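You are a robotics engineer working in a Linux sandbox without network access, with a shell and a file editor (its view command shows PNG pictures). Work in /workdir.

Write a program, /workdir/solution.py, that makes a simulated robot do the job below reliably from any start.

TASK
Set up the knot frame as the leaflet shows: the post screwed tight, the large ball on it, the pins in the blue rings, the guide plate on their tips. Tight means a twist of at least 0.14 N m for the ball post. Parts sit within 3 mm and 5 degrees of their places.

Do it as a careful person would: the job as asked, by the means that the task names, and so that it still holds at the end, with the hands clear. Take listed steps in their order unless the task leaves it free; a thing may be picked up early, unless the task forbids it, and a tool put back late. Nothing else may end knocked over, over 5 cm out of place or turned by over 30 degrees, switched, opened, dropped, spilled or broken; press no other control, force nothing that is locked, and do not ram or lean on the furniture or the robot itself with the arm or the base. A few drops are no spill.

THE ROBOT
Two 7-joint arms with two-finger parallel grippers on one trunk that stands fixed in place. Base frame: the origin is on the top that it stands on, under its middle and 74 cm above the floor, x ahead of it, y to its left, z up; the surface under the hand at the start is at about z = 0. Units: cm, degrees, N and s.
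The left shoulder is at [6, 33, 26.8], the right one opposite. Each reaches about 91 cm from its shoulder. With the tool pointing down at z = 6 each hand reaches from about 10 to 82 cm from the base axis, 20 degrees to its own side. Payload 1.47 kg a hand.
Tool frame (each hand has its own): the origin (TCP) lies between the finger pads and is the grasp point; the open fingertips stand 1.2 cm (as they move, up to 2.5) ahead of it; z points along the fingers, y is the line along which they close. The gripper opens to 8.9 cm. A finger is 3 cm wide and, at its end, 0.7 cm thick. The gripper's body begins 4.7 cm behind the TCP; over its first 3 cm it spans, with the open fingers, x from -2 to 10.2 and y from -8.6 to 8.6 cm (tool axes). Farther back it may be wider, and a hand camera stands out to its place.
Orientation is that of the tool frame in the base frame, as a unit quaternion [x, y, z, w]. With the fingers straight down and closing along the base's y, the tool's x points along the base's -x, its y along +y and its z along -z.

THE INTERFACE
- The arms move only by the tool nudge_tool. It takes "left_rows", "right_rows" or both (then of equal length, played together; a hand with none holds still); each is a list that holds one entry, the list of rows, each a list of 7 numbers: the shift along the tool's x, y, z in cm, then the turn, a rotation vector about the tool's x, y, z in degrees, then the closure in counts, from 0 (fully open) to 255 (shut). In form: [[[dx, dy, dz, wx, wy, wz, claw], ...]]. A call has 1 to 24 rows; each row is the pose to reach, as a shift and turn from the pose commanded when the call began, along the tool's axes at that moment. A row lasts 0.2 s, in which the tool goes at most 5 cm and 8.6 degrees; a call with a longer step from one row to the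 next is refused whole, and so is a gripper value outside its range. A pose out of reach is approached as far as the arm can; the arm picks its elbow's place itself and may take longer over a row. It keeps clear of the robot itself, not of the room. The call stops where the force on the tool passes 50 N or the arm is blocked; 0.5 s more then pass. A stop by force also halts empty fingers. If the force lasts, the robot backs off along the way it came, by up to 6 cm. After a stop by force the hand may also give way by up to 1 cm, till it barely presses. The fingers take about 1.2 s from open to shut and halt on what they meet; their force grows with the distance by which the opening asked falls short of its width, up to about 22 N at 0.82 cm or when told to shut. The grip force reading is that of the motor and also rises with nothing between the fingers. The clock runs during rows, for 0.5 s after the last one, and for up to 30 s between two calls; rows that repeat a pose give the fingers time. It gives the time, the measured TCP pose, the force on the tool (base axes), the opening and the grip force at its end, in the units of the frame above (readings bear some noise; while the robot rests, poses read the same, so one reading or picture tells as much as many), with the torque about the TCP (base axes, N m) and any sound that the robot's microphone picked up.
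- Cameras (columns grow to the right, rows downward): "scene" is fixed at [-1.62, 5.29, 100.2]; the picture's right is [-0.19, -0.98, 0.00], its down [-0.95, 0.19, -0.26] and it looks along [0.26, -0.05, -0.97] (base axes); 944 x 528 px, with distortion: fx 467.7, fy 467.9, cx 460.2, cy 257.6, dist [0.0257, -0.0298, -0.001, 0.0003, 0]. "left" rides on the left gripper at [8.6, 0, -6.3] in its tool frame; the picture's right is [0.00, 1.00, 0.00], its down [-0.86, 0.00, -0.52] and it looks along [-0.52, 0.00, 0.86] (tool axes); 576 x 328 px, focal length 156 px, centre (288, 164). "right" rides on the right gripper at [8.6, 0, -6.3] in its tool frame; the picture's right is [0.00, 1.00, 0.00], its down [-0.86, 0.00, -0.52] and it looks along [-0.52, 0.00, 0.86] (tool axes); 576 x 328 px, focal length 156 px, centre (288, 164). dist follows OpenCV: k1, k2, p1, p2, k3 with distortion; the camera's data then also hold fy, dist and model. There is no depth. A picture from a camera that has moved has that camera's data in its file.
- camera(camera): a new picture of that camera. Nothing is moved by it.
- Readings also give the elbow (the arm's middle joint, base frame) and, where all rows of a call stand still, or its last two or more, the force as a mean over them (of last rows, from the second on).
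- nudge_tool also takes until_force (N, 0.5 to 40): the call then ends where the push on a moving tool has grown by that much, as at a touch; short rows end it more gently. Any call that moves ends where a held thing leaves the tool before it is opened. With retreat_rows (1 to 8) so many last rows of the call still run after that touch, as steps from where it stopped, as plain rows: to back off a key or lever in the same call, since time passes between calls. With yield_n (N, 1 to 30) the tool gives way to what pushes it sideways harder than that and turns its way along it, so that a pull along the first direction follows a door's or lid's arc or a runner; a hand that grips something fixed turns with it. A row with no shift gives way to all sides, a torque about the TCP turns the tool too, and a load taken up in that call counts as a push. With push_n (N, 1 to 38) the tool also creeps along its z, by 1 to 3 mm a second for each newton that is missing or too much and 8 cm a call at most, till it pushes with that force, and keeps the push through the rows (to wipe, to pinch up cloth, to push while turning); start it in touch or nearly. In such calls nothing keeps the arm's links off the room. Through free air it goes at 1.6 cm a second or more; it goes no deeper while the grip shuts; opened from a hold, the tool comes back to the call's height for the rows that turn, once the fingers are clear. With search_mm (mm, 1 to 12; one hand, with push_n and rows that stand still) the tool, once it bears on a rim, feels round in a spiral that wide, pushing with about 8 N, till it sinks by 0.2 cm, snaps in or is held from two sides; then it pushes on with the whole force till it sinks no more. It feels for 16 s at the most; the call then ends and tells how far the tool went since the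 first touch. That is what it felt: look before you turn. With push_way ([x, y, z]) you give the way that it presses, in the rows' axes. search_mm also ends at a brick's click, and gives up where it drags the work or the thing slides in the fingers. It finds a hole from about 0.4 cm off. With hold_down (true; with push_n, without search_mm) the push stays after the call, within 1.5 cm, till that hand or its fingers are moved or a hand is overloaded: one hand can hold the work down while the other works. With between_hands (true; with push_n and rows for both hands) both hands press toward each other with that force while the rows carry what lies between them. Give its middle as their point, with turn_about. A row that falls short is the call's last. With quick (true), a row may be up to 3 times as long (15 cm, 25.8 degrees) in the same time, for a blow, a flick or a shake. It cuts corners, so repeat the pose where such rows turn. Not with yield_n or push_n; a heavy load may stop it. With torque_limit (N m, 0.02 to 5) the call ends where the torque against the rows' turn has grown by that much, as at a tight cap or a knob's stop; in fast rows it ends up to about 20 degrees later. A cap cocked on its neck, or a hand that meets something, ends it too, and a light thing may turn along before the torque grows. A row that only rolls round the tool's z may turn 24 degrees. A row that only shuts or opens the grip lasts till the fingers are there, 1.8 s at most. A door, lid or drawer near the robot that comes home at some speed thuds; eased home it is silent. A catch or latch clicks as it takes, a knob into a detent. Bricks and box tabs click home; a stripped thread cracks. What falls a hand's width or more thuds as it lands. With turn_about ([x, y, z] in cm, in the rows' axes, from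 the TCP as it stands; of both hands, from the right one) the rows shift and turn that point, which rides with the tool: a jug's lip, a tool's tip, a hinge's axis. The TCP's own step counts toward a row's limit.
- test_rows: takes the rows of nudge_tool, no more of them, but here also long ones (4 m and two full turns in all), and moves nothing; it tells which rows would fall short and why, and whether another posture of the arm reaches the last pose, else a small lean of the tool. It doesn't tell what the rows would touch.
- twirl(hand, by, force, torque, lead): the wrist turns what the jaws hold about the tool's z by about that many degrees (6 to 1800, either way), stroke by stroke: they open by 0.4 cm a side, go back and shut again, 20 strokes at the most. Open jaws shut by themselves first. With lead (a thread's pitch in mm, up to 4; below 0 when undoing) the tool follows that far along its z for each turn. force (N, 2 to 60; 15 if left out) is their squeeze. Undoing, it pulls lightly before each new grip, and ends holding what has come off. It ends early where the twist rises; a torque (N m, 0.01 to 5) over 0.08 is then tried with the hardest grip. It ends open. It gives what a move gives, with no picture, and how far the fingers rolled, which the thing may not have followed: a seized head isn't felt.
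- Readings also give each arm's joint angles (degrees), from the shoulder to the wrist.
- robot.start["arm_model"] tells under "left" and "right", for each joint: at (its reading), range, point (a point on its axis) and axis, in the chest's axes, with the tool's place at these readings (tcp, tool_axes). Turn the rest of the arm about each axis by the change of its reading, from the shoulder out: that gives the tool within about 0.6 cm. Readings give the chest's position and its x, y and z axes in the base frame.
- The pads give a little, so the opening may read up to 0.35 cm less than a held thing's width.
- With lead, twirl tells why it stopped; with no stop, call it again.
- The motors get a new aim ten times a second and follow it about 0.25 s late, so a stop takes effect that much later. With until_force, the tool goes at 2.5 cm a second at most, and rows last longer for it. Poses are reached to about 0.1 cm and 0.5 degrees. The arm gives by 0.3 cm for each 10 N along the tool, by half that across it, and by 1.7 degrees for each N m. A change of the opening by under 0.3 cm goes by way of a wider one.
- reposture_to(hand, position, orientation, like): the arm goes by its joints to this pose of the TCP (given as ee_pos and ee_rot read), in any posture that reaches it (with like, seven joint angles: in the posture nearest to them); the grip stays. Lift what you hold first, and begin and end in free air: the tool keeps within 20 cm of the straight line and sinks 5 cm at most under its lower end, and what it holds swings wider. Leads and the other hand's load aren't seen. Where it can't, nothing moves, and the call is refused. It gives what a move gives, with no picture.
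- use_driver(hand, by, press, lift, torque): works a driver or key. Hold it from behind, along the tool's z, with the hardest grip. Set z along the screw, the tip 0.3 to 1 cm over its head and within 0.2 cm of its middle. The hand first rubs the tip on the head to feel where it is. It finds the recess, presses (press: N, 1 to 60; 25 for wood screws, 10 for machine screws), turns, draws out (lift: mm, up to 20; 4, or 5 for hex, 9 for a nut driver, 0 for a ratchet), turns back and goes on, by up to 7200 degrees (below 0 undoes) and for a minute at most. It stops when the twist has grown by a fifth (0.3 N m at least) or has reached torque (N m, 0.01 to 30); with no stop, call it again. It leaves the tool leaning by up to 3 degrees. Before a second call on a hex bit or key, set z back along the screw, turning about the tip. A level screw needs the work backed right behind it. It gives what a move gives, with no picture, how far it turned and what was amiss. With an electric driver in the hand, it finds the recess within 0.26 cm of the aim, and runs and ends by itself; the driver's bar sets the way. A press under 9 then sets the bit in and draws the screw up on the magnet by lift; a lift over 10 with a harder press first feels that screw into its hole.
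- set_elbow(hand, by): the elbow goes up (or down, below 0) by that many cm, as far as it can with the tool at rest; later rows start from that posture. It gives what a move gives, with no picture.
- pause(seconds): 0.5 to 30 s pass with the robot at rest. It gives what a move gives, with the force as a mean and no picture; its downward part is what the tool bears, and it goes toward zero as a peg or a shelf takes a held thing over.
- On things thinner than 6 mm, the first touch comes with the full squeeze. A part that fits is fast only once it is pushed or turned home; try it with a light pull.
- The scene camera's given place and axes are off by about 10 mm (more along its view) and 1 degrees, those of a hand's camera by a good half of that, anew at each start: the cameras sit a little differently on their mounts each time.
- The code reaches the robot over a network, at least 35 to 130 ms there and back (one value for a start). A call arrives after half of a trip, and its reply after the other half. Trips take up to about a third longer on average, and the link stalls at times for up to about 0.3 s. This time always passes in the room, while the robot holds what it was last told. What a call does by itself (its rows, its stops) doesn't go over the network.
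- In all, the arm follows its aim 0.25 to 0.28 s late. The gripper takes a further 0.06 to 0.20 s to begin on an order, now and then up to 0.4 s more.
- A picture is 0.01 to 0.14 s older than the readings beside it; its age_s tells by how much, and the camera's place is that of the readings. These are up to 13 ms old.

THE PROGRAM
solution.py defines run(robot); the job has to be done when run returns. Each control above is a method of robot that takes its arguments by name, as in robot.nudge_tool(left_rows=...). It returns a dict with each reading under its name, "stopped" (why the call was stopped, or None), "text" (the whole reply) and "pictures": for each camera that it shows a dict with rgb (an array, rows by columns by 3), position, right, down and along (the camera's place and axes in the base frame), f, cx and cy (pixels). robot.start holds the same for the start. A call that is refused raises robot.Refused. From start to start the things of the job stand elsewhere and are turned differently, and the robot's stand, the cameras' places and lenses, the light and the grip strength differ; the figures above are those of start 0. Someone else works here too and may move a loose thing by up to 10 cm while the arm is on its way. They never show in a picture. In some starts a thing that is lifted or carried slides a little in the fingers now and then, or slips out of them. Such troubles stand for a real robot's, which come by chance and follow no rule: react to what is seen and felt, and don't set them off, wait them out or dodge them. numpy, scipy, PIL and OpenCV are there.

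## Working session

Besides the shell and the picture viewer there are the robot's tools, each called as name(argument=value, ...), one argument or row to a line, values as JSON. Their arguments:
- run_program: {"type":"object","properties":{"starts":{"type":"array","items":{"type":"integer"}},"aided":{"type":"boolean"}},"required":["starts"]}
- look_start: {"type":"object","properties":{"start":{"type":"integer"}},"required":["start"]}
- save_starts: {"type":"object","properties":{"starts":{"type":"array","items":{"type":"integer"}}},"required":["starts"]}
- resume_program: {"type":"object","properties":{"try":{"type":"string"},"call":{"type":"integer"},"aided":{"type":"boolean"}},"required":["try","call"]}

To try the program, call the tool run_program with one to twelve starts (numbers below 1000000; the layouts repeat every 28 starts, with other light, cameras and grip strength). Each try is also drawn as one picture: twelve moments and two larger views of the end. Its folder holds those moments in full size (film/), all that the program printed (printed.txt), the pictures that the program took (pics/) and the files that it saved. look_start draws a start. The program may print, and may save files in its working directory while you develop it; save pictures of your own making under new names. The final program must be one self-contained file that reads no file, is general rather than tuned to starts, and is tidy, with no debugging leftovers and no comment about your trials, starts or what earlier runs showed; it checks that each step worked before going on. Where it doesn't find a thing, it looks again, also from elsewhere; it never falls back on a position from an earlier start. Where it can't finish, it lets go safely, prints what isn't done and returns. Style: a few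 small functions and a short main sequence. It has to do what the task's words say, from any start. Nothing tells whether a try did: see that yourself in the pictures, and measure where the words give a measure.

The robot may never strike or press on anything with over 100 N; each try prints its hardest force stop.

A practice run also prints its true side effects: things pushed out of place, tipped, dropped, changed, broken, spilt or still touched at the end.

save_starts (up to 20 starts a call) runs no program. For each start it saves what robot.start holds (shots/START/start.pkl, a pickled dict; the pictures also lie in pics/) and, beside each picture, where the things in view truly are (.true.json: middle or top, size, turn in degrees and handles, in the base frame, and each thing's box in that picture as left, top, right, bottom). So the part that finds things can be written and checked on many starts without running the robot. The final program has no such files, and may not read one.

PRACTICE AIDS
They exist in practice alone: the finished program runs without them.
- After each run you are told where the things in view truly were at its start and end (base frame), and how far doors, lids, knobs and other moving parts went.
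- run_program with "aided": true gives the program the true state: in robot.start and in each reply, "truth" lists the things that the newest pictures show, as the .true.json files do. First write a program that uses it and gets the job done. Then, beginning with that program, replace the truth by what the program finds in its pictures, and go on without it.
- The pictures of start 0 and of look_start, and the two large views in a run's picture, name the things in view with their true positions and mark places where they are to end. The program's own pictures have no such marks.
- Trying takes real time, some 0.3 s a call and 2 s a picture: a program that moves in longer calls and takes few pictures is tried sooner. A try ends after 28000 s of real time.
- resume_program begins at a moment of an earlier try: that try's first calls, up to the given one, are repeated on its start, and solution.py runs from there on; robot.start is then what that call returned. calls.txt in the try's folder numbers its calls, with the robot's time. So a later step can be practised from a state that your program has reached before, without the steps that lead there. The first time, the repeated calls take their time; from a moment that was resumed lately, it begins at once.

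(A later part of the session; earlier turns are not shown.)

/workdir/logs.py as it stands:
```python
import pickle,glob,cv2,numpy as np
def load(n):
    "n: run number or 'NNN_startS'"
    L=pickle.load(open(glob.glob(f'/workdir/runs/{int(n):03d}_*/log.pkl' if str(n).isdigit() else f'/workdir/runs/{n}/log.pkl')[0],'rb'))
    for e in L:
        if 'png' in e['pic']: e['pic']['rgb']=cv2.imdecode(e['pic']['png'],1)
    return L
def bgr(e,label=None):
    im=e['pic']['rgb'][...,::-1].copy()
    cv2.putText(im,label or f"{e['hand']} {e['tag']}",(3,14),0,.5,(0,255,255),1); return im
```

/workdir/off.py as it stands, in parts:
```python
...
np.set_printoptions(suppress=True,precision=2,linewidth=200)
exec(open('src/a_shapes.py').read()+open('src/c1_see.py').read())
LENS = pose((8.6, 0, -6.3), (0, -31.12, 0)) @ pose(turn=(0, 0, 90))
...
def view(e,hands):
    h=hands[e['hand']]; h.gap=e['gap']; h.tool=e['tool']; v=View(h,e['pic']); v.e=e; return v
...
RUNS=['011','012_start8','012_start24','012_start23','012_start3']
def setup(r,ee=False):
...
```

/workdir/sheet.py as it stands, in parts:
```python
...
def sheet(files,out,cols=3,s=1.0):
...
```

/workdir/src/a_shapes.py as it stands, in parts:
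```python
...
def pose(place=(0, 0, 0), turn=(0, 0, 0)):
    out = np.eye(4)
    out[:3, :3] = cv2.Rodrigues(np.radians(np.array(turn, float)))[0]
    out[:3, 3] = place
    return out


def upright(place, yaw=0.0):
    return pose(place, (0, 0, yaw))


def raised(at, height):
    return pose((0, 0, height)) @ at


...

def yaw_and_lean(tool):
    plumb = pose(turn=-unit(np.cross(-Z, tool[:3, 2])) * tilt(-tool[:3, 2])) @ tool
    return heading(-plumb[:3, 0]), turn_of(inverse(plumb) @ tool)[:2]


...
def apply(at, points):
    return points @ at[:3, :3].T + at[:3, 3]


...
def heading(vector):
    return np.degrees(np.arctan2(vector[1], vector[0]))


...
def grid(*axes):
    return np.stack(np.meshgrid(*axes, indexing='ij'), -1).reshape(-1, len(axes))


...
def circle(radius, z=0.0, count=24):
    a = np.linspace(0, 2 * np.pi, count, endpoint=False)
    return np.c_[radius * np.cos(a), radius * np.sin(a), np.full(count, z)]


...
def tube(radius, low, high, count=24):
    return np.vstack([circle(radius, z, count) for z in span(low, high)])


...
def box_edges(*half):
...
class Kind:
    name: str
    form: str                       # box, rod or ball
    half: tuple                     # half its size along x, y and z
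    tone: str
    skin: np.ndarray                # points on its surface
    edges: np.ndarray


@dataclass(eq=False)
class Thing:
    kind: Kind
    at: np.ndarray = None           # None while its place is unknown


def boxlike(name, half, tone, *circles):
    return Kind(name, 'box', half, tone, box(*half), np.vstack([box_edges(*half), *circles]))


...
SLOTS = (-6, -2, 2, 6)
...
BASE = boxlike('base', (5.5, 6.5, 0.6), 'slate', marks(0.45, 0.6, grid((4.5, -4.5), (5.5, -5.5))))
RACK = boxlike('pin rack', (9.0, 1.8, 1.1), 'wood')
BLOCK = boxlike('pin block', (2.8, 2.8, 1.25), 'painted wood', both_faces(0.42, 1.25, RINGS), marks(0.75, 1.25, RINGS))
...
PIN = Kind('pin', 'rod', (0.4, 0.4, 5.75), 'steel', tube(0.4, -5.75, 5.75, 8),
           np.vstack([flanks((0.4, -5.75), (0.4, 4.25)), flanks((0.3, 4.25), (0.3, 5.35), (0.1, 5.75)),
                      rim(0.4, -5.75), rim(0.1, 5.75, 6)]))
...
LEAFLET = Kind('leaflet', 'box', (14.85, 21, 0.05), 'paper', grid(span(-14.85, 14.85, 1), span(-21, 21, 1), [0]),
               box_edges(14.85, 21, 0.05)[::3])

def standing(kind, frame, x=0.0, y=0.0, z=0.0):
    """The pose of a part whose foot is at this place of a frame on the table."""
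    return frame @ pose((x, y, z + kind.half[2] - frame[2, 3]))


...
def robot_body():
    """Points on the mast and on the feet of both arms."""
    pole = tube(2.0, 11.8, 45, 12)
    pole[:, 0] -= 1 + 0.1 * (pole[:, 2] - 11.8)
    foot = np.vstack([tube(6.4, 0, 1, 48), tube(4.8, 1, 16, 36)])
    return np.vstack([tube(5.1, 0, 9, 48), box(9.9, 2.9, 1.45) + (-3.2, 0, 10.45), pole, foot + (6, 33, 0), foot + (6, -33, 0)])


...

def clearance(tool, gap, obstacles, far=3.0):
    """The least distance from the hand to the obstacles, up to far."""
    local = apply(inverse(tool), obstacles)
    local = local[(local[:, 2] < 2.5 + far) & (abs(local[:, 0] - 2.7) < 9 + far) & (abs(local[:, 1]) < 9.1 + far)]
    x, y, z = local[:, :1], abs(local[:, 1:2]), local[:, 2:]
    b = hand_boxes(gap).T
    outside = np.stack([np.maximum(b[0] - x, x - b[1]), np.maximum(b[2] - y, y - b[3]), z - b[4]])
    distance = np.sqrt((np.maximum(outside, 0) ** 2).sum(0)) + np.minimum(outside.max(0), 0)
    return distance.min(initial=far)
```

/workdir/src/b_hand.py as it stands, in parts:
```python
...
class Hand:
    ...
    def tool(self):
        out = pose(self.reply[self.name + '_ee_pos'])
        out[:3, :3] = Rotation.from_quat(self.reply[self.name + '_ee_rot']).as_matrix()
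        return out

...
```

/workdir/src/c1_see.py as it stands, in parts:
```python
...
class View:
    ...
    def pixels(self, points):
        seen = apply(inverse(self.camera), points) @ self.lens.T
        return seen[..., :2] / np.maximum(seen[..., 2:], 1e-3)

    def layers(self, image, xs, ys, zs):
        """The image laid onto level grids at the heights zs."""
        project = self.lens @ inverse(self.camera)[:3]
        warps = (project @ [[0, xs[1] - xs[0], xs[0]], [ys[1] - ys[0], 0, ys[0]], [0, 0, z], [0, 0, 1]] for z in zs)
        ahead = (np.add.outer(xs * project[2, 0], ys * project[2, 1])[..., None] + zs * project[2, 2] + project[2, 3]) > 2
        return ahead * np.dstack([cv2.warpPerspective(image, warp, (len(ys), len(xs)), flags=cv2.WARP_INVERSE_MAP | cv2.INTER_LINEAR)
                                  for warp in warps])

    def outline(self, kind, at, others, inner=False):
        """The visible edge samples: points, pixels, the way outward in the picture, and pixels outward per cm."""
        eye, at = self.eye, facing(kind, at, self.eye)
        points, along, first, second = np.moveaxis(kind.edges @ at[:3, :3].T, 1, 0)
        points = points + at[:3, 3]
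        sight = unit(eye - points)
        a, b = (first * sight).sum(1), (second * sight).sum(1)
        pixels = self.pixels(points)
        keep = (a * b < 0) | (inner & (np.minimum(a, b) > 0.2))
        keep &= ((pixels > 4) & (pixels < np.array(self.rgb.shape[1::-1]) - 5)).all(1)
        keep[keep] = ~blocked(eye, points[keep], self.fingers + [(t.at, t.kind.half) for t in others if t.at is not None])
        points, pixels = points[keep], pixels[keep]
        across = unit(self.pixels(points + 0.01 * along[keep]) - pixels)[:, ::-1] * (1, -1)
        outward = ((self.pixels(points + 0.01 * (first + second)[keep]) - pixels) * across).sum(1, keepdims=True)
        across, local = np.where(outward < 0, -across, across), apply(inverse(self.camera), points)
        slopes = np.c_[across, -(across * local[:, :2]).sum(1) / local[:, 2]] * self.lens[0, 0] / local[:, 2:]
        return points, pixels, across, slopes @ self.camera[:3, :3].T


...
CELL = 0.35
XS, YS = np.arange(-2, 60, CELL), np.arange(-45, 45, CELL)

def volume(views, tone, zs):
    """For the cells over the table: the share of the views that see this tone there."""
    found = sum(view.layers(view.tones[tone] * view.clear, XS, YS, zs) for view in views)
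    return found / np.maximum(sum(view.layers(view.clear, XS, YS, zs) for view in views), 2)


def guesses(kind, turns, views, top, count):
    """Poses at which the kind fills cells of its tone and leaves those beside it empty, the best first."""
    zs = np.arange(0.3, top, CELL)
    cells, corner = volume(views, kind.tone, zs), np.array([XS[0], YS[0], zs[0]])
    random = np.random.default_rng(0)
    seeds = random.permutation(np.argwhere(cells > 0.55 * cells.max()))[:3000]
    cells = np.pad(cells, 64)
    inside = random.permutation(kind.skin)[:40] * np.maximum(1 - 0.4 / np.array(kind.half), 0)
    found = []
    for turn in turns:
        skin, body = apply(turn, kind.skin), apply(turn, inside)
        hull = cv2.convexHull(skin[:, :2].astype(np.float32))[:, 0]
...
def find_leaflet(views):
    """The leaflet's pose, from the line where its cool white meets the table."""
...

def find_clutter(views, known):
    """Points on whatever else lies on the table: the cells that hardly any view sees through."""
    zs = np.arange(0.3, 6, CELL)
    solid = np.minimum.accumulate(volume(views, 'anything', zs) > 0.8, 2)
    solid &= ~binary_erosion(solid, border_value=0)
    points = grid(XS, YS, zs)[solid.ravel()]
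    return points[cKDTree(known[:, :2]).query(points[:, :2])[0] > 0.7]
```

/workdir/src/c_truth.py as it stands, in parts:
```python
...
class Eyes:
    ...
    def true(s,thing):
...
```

View /workdir/start0/pics/000_scene.png

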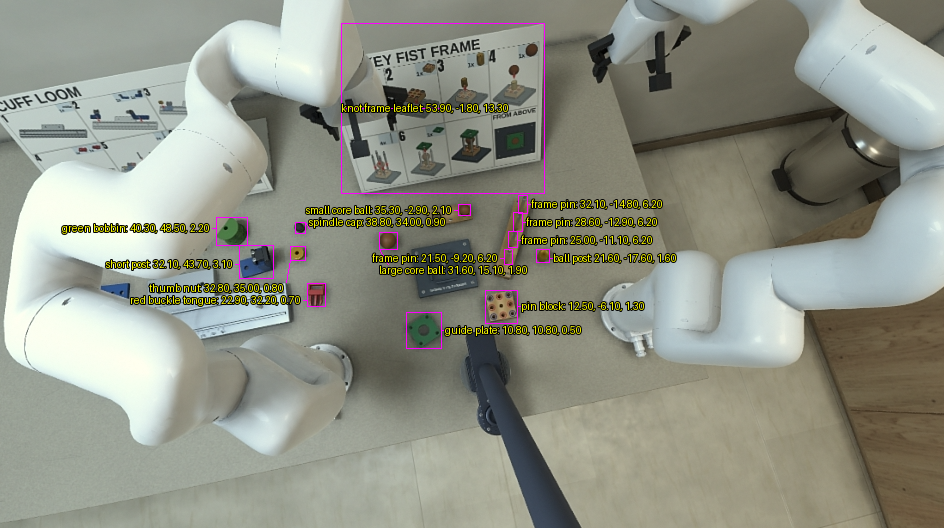

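```bash
cd /workdir && ls runs runs/012_start8 v | head -120; cat t4.py t5.py t6.py t7.py sheet.py tools_view.py; cat runs/012_start8/dbg.txt
```

```text
runs:
003_start2
004_start0
005_start0
006_start0
007_start0
008_start0
009_start1
010_start1
011_start2
012_start23
012_start24
012_start3
012_start8
013_start8

runs/012_start8:
calls.txt
dbg.txt
film
film.png
log.pkl
pics
printed.txt
solution.py

v:
a.png
b.png
from off import *
ims=[]
for r in RUNS:
    L=load(r)[:12]; hands={n:H(n) for n in('left','right')}
    V=[view(e,hands) for e in L]; print(r)
    S=[v for v in V if v.e['tag']=='survey']; found=[]
    for kind,step,rng in((BASE,6,180),(RACK,5,180),(BLOCK,10,90),(PLATE,10,90),(POST,90,90),(BALL,90,90)):
        G=guesses(kind,[upright((0,0,0),y) for y in range(0,rng,step)],S,2*kind.half[2]+1.5,5)
        R=[fitted(kind,upright((*g[:2,3],kind.half[2] if kind is not BALL else g[2,3]),heading(g[:3,0])),FLAT if kind is not BALL else FREE,V,found,COARSE) for g in G]
        T=truth(L,kind); b=max(R,key=lambda r:r[0]); found.append(Thing(kind,b[1]))
        if kind is BASE:
            adjust({found[0]:FLAT},V,found,[(8,False),(6,False)]+COARSE,list(hands.values())); print('  coarse',*[h.mount for h in hands.values()],found[0].at[:3,3]-T[:3,3])
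            adjust({found[0]:FLAT},V,found,FINE+FINE,list(hands.values())); print('  fine  ',*[h.mount for h in hands.values()],found[0].at[:3,3]-T[:3,3],match(BASE,found[0].at,V))
        print('  ',kind.name,[(round(float(s),2),round(float(apart(a,T)),2)) for s,a in R])
    ims+=[draw(V[i],found,3,450) for i in (3,5,9,7)]
sheet(ims[:12],'v/a.png',4,1)
from off import *
for r in RUNS:
    L,hands,V,T=setup(r,True); F=[t for t in T.values() if t.kind is not RACK]; H_=list(hands.values())
    adjust({t:FLAT for t in F},V,F,FINE+FINE,H_)
    V2=[view(e,hands) for e in L if e['tag']=='check pin'][:7]
    for v in V2: v.given=v.e['tool']@LENS
    h=np.array([9.2,1.8,1.1]); at=T[RACK].at.copy()
    for it in range(12):
        k=boxlike('r',tuple(h),'wood'); at[2,3]=h[2]; A=[];B=[];W=[]
        for v in V+V2:
            p,g,o,w=edge_offsets(v,k,at,F,1.5 if it<4 else 1,True)
            q=apply(inverse(at),p); gl=g@at[:3,:3]
            A.append(np.c_[levers(p,g,at[:3,3])[:,(0,1,5)],gl[:,0]*q[:,0]/h[0],gl[:,1]*q[:,1]/h[1],gl[:,2]*(q[:,2]/h[2]+1)]);B.append(o);W.append(w/(1+(o/.6)**2))
        A,B,W=np.vstack(A),np.hstack(B),np.hstack(W); d=np.linalg.solve(A.T*W@A,A.T*W@B)
        at=shifted(at,np.array([d[0],d[1],0,0,0,d[2]])); h+=d[3:]
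    pins={tuple(t['centre']) for e in L[:12] for t in e['truth'] if t['name']=='frame pin'}
    print(r,h,apply(inverse(at),np.array(sorted(pins)))[:,:2].ravel(),heading(at[:3,0]).round(2))
    if r=='012_start3':
        t=Thing(k,at); P=[Thing(PIN,standing(PIN,at,x,0,.4)) for x in SLOTS]
        sheet([draw(v,[t]+P,2) for v in(V2[0],V2[2],V[4],V2[5])],'v/a.png',2,.8)
from off import *
for r in RUNS:
    L,hands,V,T=setup(r); F=list(T.values())
    tl=[t for e in L for t in e['truth'] if t['name']=='knot frame leaflet'][0]; TL=upright((*tl['centre'][:2],0),tl['yaw']+90)@pose((-9.65,0,0))@pose(turn=(0,-63.2,0))@pose((14.85,0,0))
    for vs in (V[:3],V):
        sc,a=find_leaflet(vs); s2,b=fitted(LEAFLET,a,FLAT*3,vs,[],[(8,False)]+COARSE); print(r,'leaflet',round(sc,2),(inverse(TL)@a)[:3,3],turn_of(inverse(TL)@a),round(s2,2),(inverse(TL)@b)[:3,3],turn_of(inverse(TL)@b))
    out={}
    for e in L[12:]:
        if e['tag']=='search': continue
        kind={k.name:k for k in(BLOCK,POST,BALL,PLATE,PIN)}[e['tag'].split(' ',1)[1]]
        v=view(e,hands); B=[]
        for n,a in e['belief']:
            k={k.name:k for k in(BLOCK,POST,BALL,PLATE,PIN)}.get(n)
            if k and a is not None: B.append(Thing(k,a@pose((0,0,k.half[2]))))
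        me=min([t for t in B if t.kind is kind],key=lambda t:length(t.at[:2,3]-e['tool'][:2,3])); others=[t for t in B if t is not me]+[T[BASE],T[RACK]]
        tr=[t for t in e['truth'] if t['name']==NAMES[kind]]
        if not tr: continue
        tr=min(tr,key=lambda t:length(t['centre']-me.at[:3,3]))
        if e['tag'].startswith('held'):
            slack=np.kron(np.eye(2),e['tool'][:3,:3])@np.diag([.15,.05,.5,.5,2,.5])
        else: slack=FLAT
        s,a=fitted(kind,me.at,slack,[v],others)
        err=e['tool'][:3,:3].T@(a[:3,3]-tr['centre'])
        out.setdefault(e['tag'],[]).append(f"{s:.2f}{err}"+(f" t{tilt(a[:3,2]):.1f}" if e['tag'][0]=='h' else ''))
    if r in('012_start8','012_start23'):
        for k,v in out.items(): print('  ',k,' | '.join(v))
from off import *
ims=[]
for r in RUNS:
    L,hands,V,T=setup(r); F=list(T.values())
    lf=Thing(LEAFLET,find_leaflet(V)[1]); P=[Thing(PIN,standing(PIN,T[RACK].at,x,0,.4)) for x in SLOTS]
    known=np.vstack([apply(t.at,t.kind.skin) for t in F+[lf]]+[robot_body()])
    t=time.time(); C=find_clutter(V,known); print(r,len(C),round(time.time()-t,2))
    im=np.full((620,560,3),255,np.uint8)
    to=lambda p:(int(280-p[1]*6),int(400-p[0]*6))
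    for p in known: cv2.circle(im,to(p),0,(200,200,200))
    for p in C[np.argsort(C[:,2])]: cv2.circle(im,to(p),1,cv2.applyColorMap(np.uint8([[p[2]*42]]),cv2.COLORMAP_JET)[0,0].tolist(),-1)
    ims.append(im[:430])
    print('  rack pins',[round(match(PIN,p.at,V[:3],F),2) for p in P],'none',[round(match(PIN,standing(PIN,T[RACK].at,x+2,0,.4),V[:3],F),2) for x in SLOTS],[round(match(PIN,standing(PIN,T[BASE].at,*c,1.2),V[:3],F),2) for c in CORNERS])
    S=[view(e,hands) for e in L if e['tag']=='search'][-2:]
    tr=[t for v in S for t in v.e['truth'] if t['name']=='frame pin' and t['tilt']>45]
    if tr:
        t=time.time(); G=guesses(PIN,[pose(turn=(0,0,y))@pose(turn=(0,p,0)) for p in(90,82,98) for y in range(0,180,3)],S,3,8); print('  ',tr[0],time.time()-t)
        for g in G:
            s,a=fitted(PIN,g,FREE*.3,S,[T[BASE],T[RACK]],COARSE[3:]+FINE); print('   ',g[:3,3],round(tilt(g[:3,2])),round(match(PIN,g,S),2),'->',round(s,2),a[:3,3],round(tilt(a[:3,2])),round(heading(a[:3,2])))
sheet(ims,'v/a.png',3,1)
import sys,cv2,numpy as np
def sheet(files,out,cols=3,s=1.0):
    ims=[]
    for f in files:
        im=cv2.imread(f) if isinstance(f,str) else f
        im=cv2.resize(im,None,fx=s,fy=s,interpolation=cv2.INTER_CUBIC if s>1 else cv2.INTER_AREA)
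        if isinstance(f,str): cv2.putText(im,f.split('/')[-1][:-4],(3,14),0,0.5,(0,255,255),1)
        ims.append(im)
    H=max(i.shape[0] for i in ims);W=max(i.shape[1] for i in ims)
    ims=[cv2.copyMakeBorder(i,0,H-i.shape[0],0,W-i.shape[1],0) for i in ims]
    while len(ims)%cols: ims.append(np.zeros_like(ims[0]))
    cv2.imwrite(out,np.vstack([np.hstack(ims[i:i+cols]) for i in range(0,len(ims),cols)]))
if __name__=='__main__': sheet(sys.argv[4:],sys.argv[1],int(sys.argv[2]),float(sys.argv[3]))
import sys, cv2, numpy as np
def crop(path, x0,y0,x1,y1,s,out):
    im=cv2.imread(path)[y0:y1,x0:x1]
    cv2.imwrite(out,cv2.resize(im,None,fx=s,fy=s,interpolation=cv2.INTER_CUBIC))
if __name__=='__main__':
    a=sys.argv
    crop(a[1],*map(int,a[2:6]),float(a[6]),a[7])
[64s real 33] pin block at [17.5  18.7   0.05] right yaw -120 pitch 0 open 8.2 room 2.5 plan 0.3s
check pin block off by [6.5 0.6 0. ] tool [17.59 18.72  7.59]
TROUBLE moved
[87s real 46] pin block at [24.   19.3   0.05] right yaw -120 pitch 0 open 8.2 room 3.0 plan 0.5s
     stop 111.6 right [23.33  4.07  4.73] aim [23.27  4.09  4.23] F [0.3, -0.2, 0.5] gap 5.61 ['until_force']  15 (right hand): the force on the tool changed by as much as was asked; the
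[115s real 66] ball post at [4.5 8.8 0. ] right yaw -90 pitch -15 open 4.8 room 2.1 plan 0.5s
     stop 140.0 right [23.13  4.39  8.47] aim [23.11  4.41  7.7 ] F [0.1, 1.1, -0.9] gap 2.18 ['until_force']  5 (right hand): the force on the tool changed by as much as was asked; the 
     stop 157.6 right [23.15  4.38  7.64] aim [23.13  4.39  8.47] F [-3.5, -6.9, 10.5] gap 2.18 ['push_n'] 
     unreachable right [15.5 26.6  3.3] 150.0 [ -0. -15.]
     unreachable right [15.5 26.5  3.3] 135.0 [ -0. -15.]
     unreachable right [15.5 26.7  3.3] 165.0 [  0. -15.]
     unreachable right [15.6 26.8  3.3] 180.0 [  0. -15.]
     unreachable right [15.4 26.5  3.3] 120.0 [  0. -15.]
     unreachable right [15.2 26.4  3.3] -90.0 [-0. 15.]
     unreachable right [15.5 26.9  3.3] -165.0 [  0. -15.]
[281s real 240] large ball at [15.2 26.8  0. ] right yaw -90 pitch 30 open 6.4 room 1.5 plan 5.7s
     SHORT 291.5 right [15.23 25.    5.41] aim [15.2  26.11  3.42]
     SHORT 292.5 right [15.22 24.99  5.44] aim [15.21 25.83  3.92]
     SHORT 293.3 right [15.21 24.99  5.43] aim [15.2  25.83  3.92]
     SHORT 294.2 right [15.21 24.99  5.44] aim [15.2  25.83  3.92]
     SHORT 295.0 right [15.21 24.99  5.43] aim [15.2  25.83  3.92]
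TROUBLE the large ball is not in the fingers
     unreachable right [15.  27.   3.3] 150.0 [ -0. -15.]
     unreachable right [15.  26.9  3.3] 135.0 [ -0. -15.]
     unreachable right [15.  27.1  3.3] 165.0 [  0. -15.]
     unreachable right [14.9 26.9  3.3] 120.0 [  0. -15.]
     unreachable right [15.1 27.2  3.3] 180.0 [  0. -15.]
[310s real 262] large ball at [14.7 27.2  0. ] right yaw 150 pitch -30 open 6.4 room 3.0 plan 4.1s
[343s real 284] pin at [21.5  -9.18  0.4 ] right yaw 165 pitch 0 open 3.4 room 2.1 plan 0.4s
[371s real 310] pin at [ 25.03 -11.06   0.4 ] right yaw 165 pitch 0 open 3.4 room 2.1 plan 0.4s
[402s real 336] pin at [ 28.57 -12.94   0.4 ] right yaw 165 pitch 0 open 3.4 room 2.1 plan 0.4s
[427s real 356] pin at [ 32.1  -14.82   0.4 ] right yaw -90 pitch 0 open 3.4 room 3.0 plan 0.4s
SLID pin [-0.05 -0.01  2.19] t 441.1
     stop 443.8 right [25.14  1.93 17.23] aim [25.29  2.13 17.24] F [0.0, -0.5, -0.7] gap 0.0 []  9 (right hand): the held thing left the tool; the commanded pose is now the
TROUBLE the pin is not in the fingers
[455s real 375] pin at [ 32.   -14.7    2.25] right yaw -90 pitch 0 open 3.4 room 3.0 plan 0.4s
TILTED {'name': 'frame pin', 'centre': [32.1, -1.0, 0.4], 'size': [0.8, 0.8, 11.5], 'yaw': 176.0, 'tilt': 90, 'foot_top_z': [-0.2, 1.0]}
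check pin off by [ 0.1 13.7 -7.6] tool [ 31.93 -14.66  22.95]
TROUBLE moved
[472s real 384] pin at [ 32.   -14.7    2.25] right yaw -90 pitch 0 open 3.4 room 3.0 plan 0.4s
TILTED {'name': 'frame pin', 'centre': [32.1, -1.0, 0.4], 'size': [0.8, 0.8, 11.5], 'yaw': 176.0, 'tilt': 90, 'foot_top_z': [-0.2, 1.0]}
check pin off by [ 0.1 13.7 -7.6] tool [ 31.96 -14.68  23.11]
TROUBLE moved
real 394
```

```bash
cd /workdir && cat > t8.py <<'E'
from logs import *
from sheet import sheet
L=load('012_start3')
print([(i,e['tag']) for i,e in enumerate(L)])
idx=[i for i,e in enumerate(L) if e['tag'] in('held pin block','held ball post','held large ball','held guide plate')]
last={}
for i,e in enumerate(L): last[e['tag']]=i
sheet([bgr(L[i]) for i in list(last.values())],'v/a.png',3,1.1)
E
python3 t8.py; ls start0 start0/pics pics; python3 -c "
import pickle;s=pickle.load(open('/workdir/shots/0/start.pkl','rb'));print(s.keys());print(s['arm_model']);print(s['text'][:1500])"
```

```text
[(0, 'survey'), (1, 'survey'), (2, 'survey'), (3, 'calib'), (4, 'calib'), (5, 'calib'), (6, 'survey'), (7, 'survey'), (8, 'survey'), (9, 'calib'), (10, 'calib'), (11, 'calib'), (12, 'check pin block'), (13, 'check pin block'), (14, 'check pin block'), (15, 'held pin block'), (16, 'held pin block'), (17, 'check pin block'), (18, 'check ball post'), (19, 'check ball post'), (20, 'check ball post'), (21, 'held ball post'), (22, 'held ball post'), (23, 'check ball post'), (24, 'check large ball'), (25, 'check large ball'), (26, 'check large ball'), (27, 'held large ball'), (28, 'held large ball'), (29, 'check large ball'), (30, 'check pin'), (31, 'check pin'), (32, 'check pin'), (33, 'held pin'), (34, 'held pin'), (35, 'check pin'), (36, 'check pin'), (37, 'check pin'), (38, 'check pin'), (39, 'held pin'), (40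, 'held pin'), (41, 'check pin'), (42, 'check pin'), (43, 'check pin'), (44, 'check pin'), (45, 'held pin'), (46, 'held pin'), (47, 'check pin'), (48, 'check pin'), (49, 'check pin'), (50, 'check pin'), (51, 'held pin'), (52, 'held pin'), (53, 'check pin'), (54, 'check guide plate'), (55, 'check guide plate'), (56, 'check guide plate'), (57, 'held guide plate'), (58, 'held guide plate'), (59, 'check guide plate')]
pics:

start0:
pics

start0/pics:
000_left.json
000_left.png
000_right.json
000_right.png
000_scene.json
000_scene.png
dict_keys(['stopped', 'text', 't', 'left_ee_pos', 'left_ee_rot', 'left_ft_force', 'left_wrist_torque', 'left_finger_gap', 'left_grip_force', 'left_joint angles', 'left_elbow', 'right_ee_pos', 'right_ee_rot', 'right_ft_force', 'right_wrist_torque', 'right_finger_gap', 'right_grip_force', 'right_joint angles', 'right_elbow', 'chest position', 'chest axes', 'pictures', 'arm_model'])
{'left': {'at': [42.7, -9.3, -14.48, 118.55, -2.45, 70.49, -150.75], 'range': [[-175.0, 175.0], [-116.0, 118.0], [-175.0, 175.0], [-3.0, 181.0], [-175.0, 175.0], [-95.0, 178.0], [-175.0, 175.0]], 'point': [[6.0, 33.0, 0.0], [6.0, 33.0, 0.0], [2.52, 36.21, 28.92], [7.1, 33.77, 29.74], [37.69, 17.04, 25.59], [37.69, 17.04, 25.59], [44.32, 13.33, 15.89]], 'axis': [[0.0, 0.0, -1.0], [0.6781, 0.7349, 0.0], [0.1188, -0.1096, -0.9868], [0.4753, 0.8789, -0.0404], [-0.8225, 0.4602, 0.3341], [0.4882, 0.8727, -0.0001], [0.0001, 0.0, 1.0]], 'slides': [False, False, False, False, False, False, False], 'tcp': [44.32, 13.33, 0.91], 'tool_axes': [[-1.0, -0.0005, 0.0001], [-0.0005, 1.0, 0.0], [-0.0001, 0.0, -1.0]]}, 'right': {'at': [68.47, -31.9, -57.03, 122.17, -26.96, 77.96, -158.11], 'range': [[-175.0, 175.0], [-116.0, 118.0], [-175.0, 175.0], [-3.0, 181.0], [-175.0, 175.0], [-95.0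, 178.0], [-175.0, 175.0]], 'point': [[6.0, -33.0, 0.0], [6.0, -33.0, 0.0], [0.32, -47.4, 24.88], [5.31, -46.76, 26.39], [39.03, -36.99, 26.0], [39.03, -36.99, 26.0], [46.08, -34.15, 16.3]], 'axis': [[0.0, 0.0, 1.0], [-0.9302, 0.367, 0.0], [-0.1939, -0.4915, 0.849], [-0.2448, 0.8623, 0.4433], [0.9074, 0.3648, -0.2086], [-0.3731, 0.9278, -0.0001], [0.0001, -0.0001, -1.0]], 'slides': [False, False, False, False, False, False, False], 'tcp': [46.09, -34.16, 1.32], 'tool_axes': [[-1.0, -0.0003, -0.0001], [-0.0003, 1.0, -0.0001], [0.0001, -0.0001, -1.0]]}}
t: 0.0
left_ee_pos: [44.32, 13.33, 27.7]
left_ee_rot: [0.0, 1.0, 0.0, 0.0]
left_ft_force: [0.5, -0.9, -0.3]
left_wrist_torque: [-0.02, -0.03, 0.0]
left_finger_gap: 8.9
left_grip_force: 0.1
left_joint angles: [42.7, -9.3, -14.5, 118.5, -2.5, 70.5, -150.7]
left_elbow: [6.88, 34.1, 56.3]
right_ee_pos: [46.09, -34.14, 28.12]
right_ee_rot: [0.0, 1.0, 0.0, 0.0]
right_ft_force: [1.5, 0.0, 0.0]
right_wrist_torque: [-0.02, -0.02, 0.02]
right_finger_gap: 8.87
right_grip_force: 0.0
right_joint angles: [68.5, -31.9, -57.0, 122.2, -27.0, 78.0, -158.1]
right_elbow: [5.13, -46.67, 52.9]
chest position: [-0.01, 0.01, 26.79]
chest axes: [[1.0, 0.0004, 0.0], [-0.0004, 1.0, 0.0], [0.0, 0.0, 1.0]]
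```

View /workdir/v/a.png

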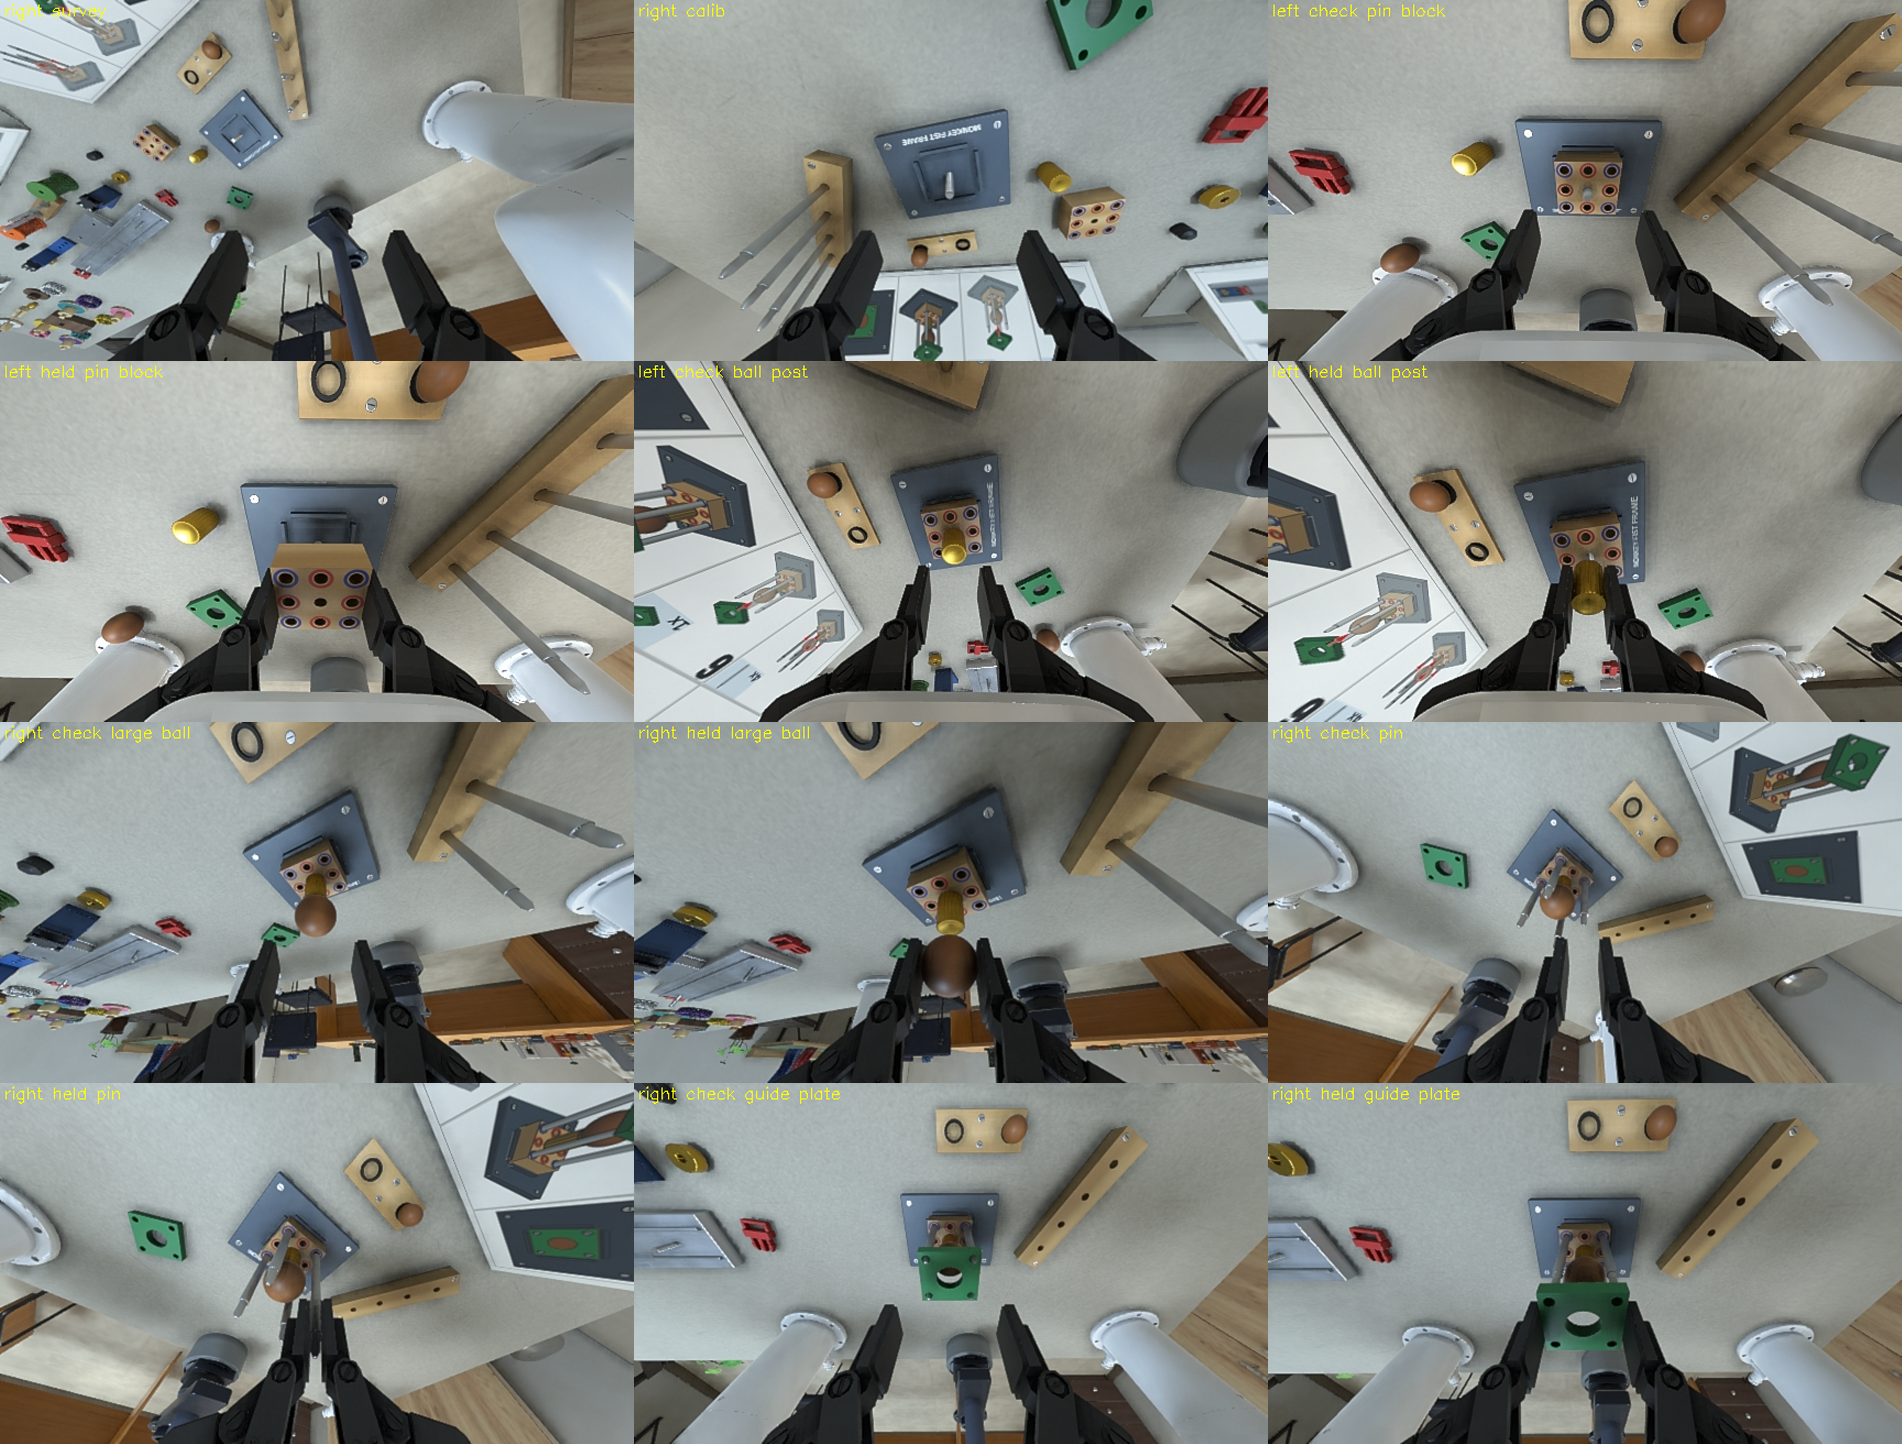

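```bash
cd /workdir && awk '$0 ~ /4[34][0-9]\./' runs/012_start8/calls.txt | cut -c1-260 | tail -22; grep -n "SLID\|TROUBLE\|left the tool" runs/*/dbg.txt | cut -c1-200; cat runs/012_start24/dbg.txt | tail -22 | cut -c1-220
```

```text
212 431.5 s nudge_tool
213 431.7 s camera
214 434.9 s nudge_tool
215 435.0 s camera
216 437.9 s nudge_tool
217 438.0 s camera
218 439.9 s nudge_tool
219 441.1 s nudge_tool
220 441.2 s camera
221 443.8 s nudge_tool
222 445.4 s nudge_tool
223 446.8 s nudge_tool
224 449.5 s nudge_tool
225 449.6 s camera
runs/011_start2/dbg.txt:33:     stop 404.9 right [22.64  1.52 13.08] aim [23.29 -5.89 15.63] F [1.0, -0.5, -0.5] gap 2.34 []  5 (right hand): the held thing left the tool; the commanded pose is now th
runs/011_start2/dbg.txt:34:TROUBLE the right hand did not get where it should
runs/012_start23/dbg.txt:3:SLID pin block [-0.06  0.01  0.3 ] t 132.2
runs/012_start24/dbg.txt:13:TROUBLE moved
runs/012_start24/dbg.txt:17:TROUBLE moved
runs/012_start24/dbg.txt:21:TROUBLE moved
runs/012_start8/dbg.txt:3:TROUBLE moved
runs/012_start8/dbg.txt:22:TROUBLE the large ball is not in the fingers
runs/012_start8/dbg.txt:33:SLID pin [-0.05 -0.01  2.19] t 441.1
runs/012_start8/dbg.txt:34:     stop 443.8 right [25.14  1.93 17.23] aim [25.29  2.13 17.24] F [0.0, -0.5, -0.7] gap 0.0 []  9 (right hand): the held thing left the tool; the commanded pose is now the
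runs/012_start8/dbg.txt:35:TROUBLE the pin is not in the fingers
runs/012_start8/dbg.txt:39:TROUBLE moved
runs/012_start8/dbg.txt:43:TROUBLE moved
[64s real 34] pin block at [14.9   6.6   0.05] right yaw -149 pitch 0 open 6.8 room 1.5 plan 0.9s
[96s real 55] ball post at [ 8.6 -0.5  0. ] right yaw -165 pitch -30 open 4.8 room 1.2 plan 0.5s
[248s real 197] large ball at [25.6 -3.9  0. ] right yaw -0 pitch 30 open 6.4 room 1.2 plan 0.8s
     stop 279.0 right [18.99 -6.28 10.19] aim [18.93 -6.21 10.15] F [-0.2, -0.3, 0.4] gap 3.75 ['until_force']  6 (right hand): the force on the tool changed by as much as was asked; the 
     unreachable left [ 16.5 -19.2  11.2] 150.0 [0. 0.]
     unreachable left [ 16.5 -19.2  11.2] 135.0 [0. 0.]
[295s real 239] pin at [ 16.5  -19.18   0.4 ] left yaw 165 pitch 0 open 3.4 room 2.1 plan 12.0s
     stop 321.0 left [20.26 -3.91 14.46] aim [20.26 -3.9  13.19] F [0.7, 0.8, 0.1] gap 0.81 ['until_force']  5 (left hand): the force on the tool changed by as much as was asked; the c
     stop 338.2 left [20.53 -4.02 14.26] aim [20.26 -3.91 14.46] F [-0.6, -1.3, 7.7] gap 0.81 ['push_n'] 
     stop 339.4 left [20.83 -4.18 14.19] aim [20.53 -4.02 13.19] F [-0.7, -0.2, -0.5] gap 0.81 ['until_force']  3 (left hand): the force on the tool changed by as much as was asked; the c
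TILTED {'name': 'frame pin', 'centre': [26.8, -8.8, 0.4], 'size': [0.8, 0.8, 11.5], 'yaw': -10.0, 'tilt': 90, 'foot_top_z': [-0.1, 0.9]}
check pin off by [ 6.53 -4.85 -6.55] tool [20.79 -4.27 19.06]
TROUBLE moved
[364s real 294] pin at [20.27 -3.95  1.2 ] right yaw -135 pitch 0 open 3.4 room 0.5 plan 4.4s
TILTED {'name': 'frame pin', 'centre': [26.8, -8.8, 0.4], 'size': [0.8, 0.8, 11.5], 'yaw': -10.0, 'tilt': 90, 'foot_top_z': [-0.1, 0.9]}
check pin off by [ 6.53 -4.85 -6.55] tool [20.43 -4.03 22.34]
TROUBLE moved
[380s real 306] pin at [20.27 -3.95  1.2 ] right yaw -135 pitch 0 open 3.4 room 0.5 plan 0.4s
TILTED {'name': 'frame pin', 'centre': [26.8, -8.8, 0.4], 'size': [0.8, 0.8, 11.5], 'yaw': -10.0, 'tilt': 90, 'foot_top_z': [-0.1, 0.9]}
check pin off by [ 6.53 -4.85 -6.55] tool [20.36 -3.87 21.86]
TROUBLE moved
real 317
```

```bash
cd /workdir && cat runs/012_start8/printed.txt | tail -30 | cut -c1-400; head -c 1500 runs/012_start8/calls.txt; python3 - <<'E'
import json,glob
for n in (0,5,14):
    t=json.load(open(f'/workdir/shots/{n}/pics/000_scene.true.json'))
    t=t if isinstance(t,list) else t['things']
    print([(x['name'],x['centre']) for x in t if x['name'] in('pin block','ball post','large core ball','guide plate','small core ball')])
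E
```

```text
1 2.8 s nudge_tool
2 8.2 s nudge_tool
3 13.3 s nudge_tool
4 15.1 s nudge_tool
5 15.2 s camera
6 19.9 s nudge_tool
7 20.0 s camera
8 22.5 s nudge_tool
9 22.6 s camera
10 25.0 s nudge_tool
11 25.1 s camera
12 29.4 s nudge_tool
13 29.5 s camera
14 33.8 s nudge_tool
15 33.9 s camera
16 39.0 s nudge_tool
17 42.8 s nudge_tool
18 44.6 s nudge_tool
19 44.7 s camera
20 49.4 s nudge_tool
21 49.5 s camera
22 52.0 s nudge_tool
23 52.1 s camera
24 55.7 s nudge_tool
25 55.8 s camera
26 60.1 s nudge_tool
27 60.2 s camera
28 64.5 s nudge_tool
29 64.6 s camera
30 64.8 s test_rows
31 66.3 s nudge_tool
32 70.7 s nudge_tool
33 70.8 s camera
34 74.1 s nudge_tool
35 74.2 s camera
36 76.1 s nudge_tool
37 77.5 s nudge_tool
38 81.5 s nudge_tool
39 81.7 s camera
40 86.7 s nudge_tool
41 86.8 s camera
42 87.0 s test_rows
43 88.5 s nudge_tool
44 91.7 s nudge_tool
45 91.8 s camera
46 95.0 s nudge_tool
47 95.2 s camera
48 98.1 s nudge_tool
49 98.2 s camera
50 100.3 s nudge_tool
51 101.7 s nudge_tool
52 101.8 s camera
53 104.1 s nudge_tool
54 104.2 s camera
55 105.5 s nudge_tool
56 106.7 s nudge_tool
57 108.0 s nudge_tool
58 111.6 s nudge_tool
59 113.2 s nudge_tool
60 114.7 s nudge_tool
61 114.8 s camera
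62 115.2 s test_rows
63 117.0 s nudge_tool
64 119.9 s nudge_tool
65 120.0 s camera
66 123.3 s nudge_tool
67 123.4 s camera
68 126.2 s nudge_tool
69 126.4 s camera
70 127.6 s nudge_tool
71 129.5 s nudge_tool
72 130.7 s nudge_tool
73 130.8 s camera
74 133.3 s nudge_tool
75 133.4 s camera
76 134.7 s nudge_tool[('pin block', [12.5, -6.1, 1.3]), ('large core ball', [31.6, 15.1, 1.9]), ('guide plate', [10.8, 10.8, 0.5]), ('ball post', [21.6, -17.6, 1.6]), ('small core ball', [35.3, -2.9, 2.1])]
[('pin block', [34.9, 12.3, 1.3]), ('large core ball', [35.0, -15.5, 1.9]), ('guide plate', [38.0, 1.8, 0.5]), ('ball post', [45.8, -4.8, 1.6]), ('small core ball', [40.3, -12.9, 2.1])]
[('pin block', [20.3, 9.4, 1.3]), ('large core ball', [26.3, -6.7, 3.1]), ('guide plate', [38.3, 13.2, 0.5]), ('ball post', [41.5, 25.0, 1.6]), ('small core ball', [40.3, -7.9, 2.1])]
```

```bash
cd /workdir && python3 - <<'E'
import re
s=open('src/a_shapes.py').read()
s=s.replace('''    skin: np.ndarray                # points on its surface
    edges: np.ndarray

''','''    skin: np.ndarray                # points on its surface
    edges: np.ndarray

    @property
    def width(self):
        return 2 * self.half[0]

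''')
s=s.replace('''    at: np.ndarray = None           # None while its place is unknown

''','''    at: np.ndarray = None           # where it was seen last
    lost: bool = True

    @property
    def skin(self):
        return apply(self.at, self.kind.skin)

''')
s=s.replace('''RACK = boxlike(''','''BASE.skin = np.vstack([BASE.skin, tube(0.3, 0.6, 4.4, 6), box_edges(3.1, 3.1, 1.0)[:, 0].clip((-4, -4, 1.0))])
RACK = boxlike(''')
s=s.replace('''def clearance(''','''def lowest(tool, boxes):
    """The height of the lowest corner of some of the hand's boxes."""
    x, x2, _, y, z = boxes.T
    return tool[2, 3] + (np.minimum(x * tool[2, 0], x2 * tool[2, 0]) - y * abs(tool[2, 1]) + z * tool[2, 2]).min()


def clearance(''')
s=s.replace('''def yaw_and_lean(''','''def frame(y, z, place):
    out = pose(place)
    out[:3, :3] = np.c_[np.cross(y, z), y, z]
    return out


def yaw_and_lean(''')
s=s.replace('''def standing(kind, frame, x=0.0, y=0.0, z=0.0):
    """The pose of a part whose foot is at this place of a frame on the table."""
    return frame @ pose((x, y, z + kind.half[2] - frame[2, 3]))
''','''def standing(kind, on, x=0.0, y=0.0, z=0.0):
    """The pose of a part whose foot is at x and y of another part, at the height z over the table."""
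    return upright(on[:3, 3] * (1, 1, 0), heading(on[:3, 0])) @ pose((x, y, z + kind.half[2]))


def on_table(kind, at):
    return raised(at, -apply(at, kind.skin)[:, 2].min())
''')
open('src/a_shapes.py','w').write(s)

s=open('src/c1_see.py').read()
s=s.replace('''    def layers(self''','''    def beside(self, things):
        """The part of the picture that shows neither the fingers nor these things."""
        mask = np.ones_like(self.clear)
        for thing in things:
            cv2.fillConvexPoly(mask, cv2.convexHull(self.pixels(thing.skin).clip(-9999, 9999).round().astype(np.int32)), 0)
        return self.clear * cv2.erode(mask, np.ones((3, 3)))

    def layers(self''')
s=s.replace("[(t.at, t.kind.half) for t in others if t.at is not None]","[(t.at, t.kind.half) for t in others]")
s=s.replace('''def volume(views, tone, zs):
    """For the cells over the table: the share of the views that see this tone there."""
    found = sum(view.layers(view.tones[tone] * view.clear, XS, YS, zs) for view in views)
    return found / np.maximum(sum(view.layers(view.clear, XS, YS, zs) for view in views), 2)
''','''def volume(views, tone, zs, ignored=()):
    """For the cells over the table: the share of the views that see this tone there."""
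    masks = [view.beside(ignored) for view in views]
    found = sum(view.layers(view.tones[tone] * mask, XS, YS, zs) for view, mask in zip(views, masks))
    return found / np.maximum(sum(view.layers(mask, XS, YS, zs) for view, mask in zip(views, masks)), 2)
''')
s=s.replace('def guesses(kind, turns, views, top, count):','def guesses(kind, turns, views, top, count, ignored=()):').replace("cells, corner = volume(views, kind.tone, zs),","cells, corner = volume(views, kind.tone, zs, ignored),")
s=s[:s.index('def find_clutter')]+'''def find_clutter(views, things):
    """Points on whatever else lies on the table: the cells that hardly any view sees through."""
    zs = np.arange(0.3, 6, CELL)
    solid = np.minimum.accumulate(volume(views, 'anything', zs, things) > 0.8, 2)
    points = grid(XS, YS, zs)[(solid & ~binary_erosion(solid)).ravel()]
    known = np.vstack([robot_body(), *(thing.skin for thing in things)])
    return points[cKDTree(known[:, :2]).query(points[:, :2])[0] > 0.5]
'''
open('src/c1_see.py','w').write(s)
E
cat > t7.py <<'E'
from off import *
ims=[]
for r in RUNS:
    L,hands,V,T=setup(r); F=list(T.values())
    lf=Thing(LEAFLET,find_leaflet(V)[1]); P=[Thing(PIN,standing(PIN,T[RACK].at,x,0,.4)) for x in SLOTS]
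    known=np.vstack([t.skin for t in F+[lf]]+[robot_body()])
    t=time.time(); C=find_clutter(V,F+[lf]+P); print(r,len(C),round(time.time()-t,2))
    im=np.full((620,560,3),255,np.uint8)
    to=lambda p:(int(280-p[1]*6),int(400-p[0]*6))
    for p in known: cv2.circle(im,to(p),0,(200,200,200))
    for p in C[np.argsort(C[:,2])]: cv2.circle(im,to(p),1,cv2.applyColorMap(np.uint8([[p[2]*42]]),cv2.COLORMAP_JET)[0,0].tolist(),-1)
    ims.append(im[:430])
sheet(ims,'v/a.png',3,1)
E
python3 t7.py
```

```text
011 3983 0.24
012_start8 2491 0.23
012_start24 3803 0.22
012_start23 3537 0.24
012_start3 2519 0.22
```

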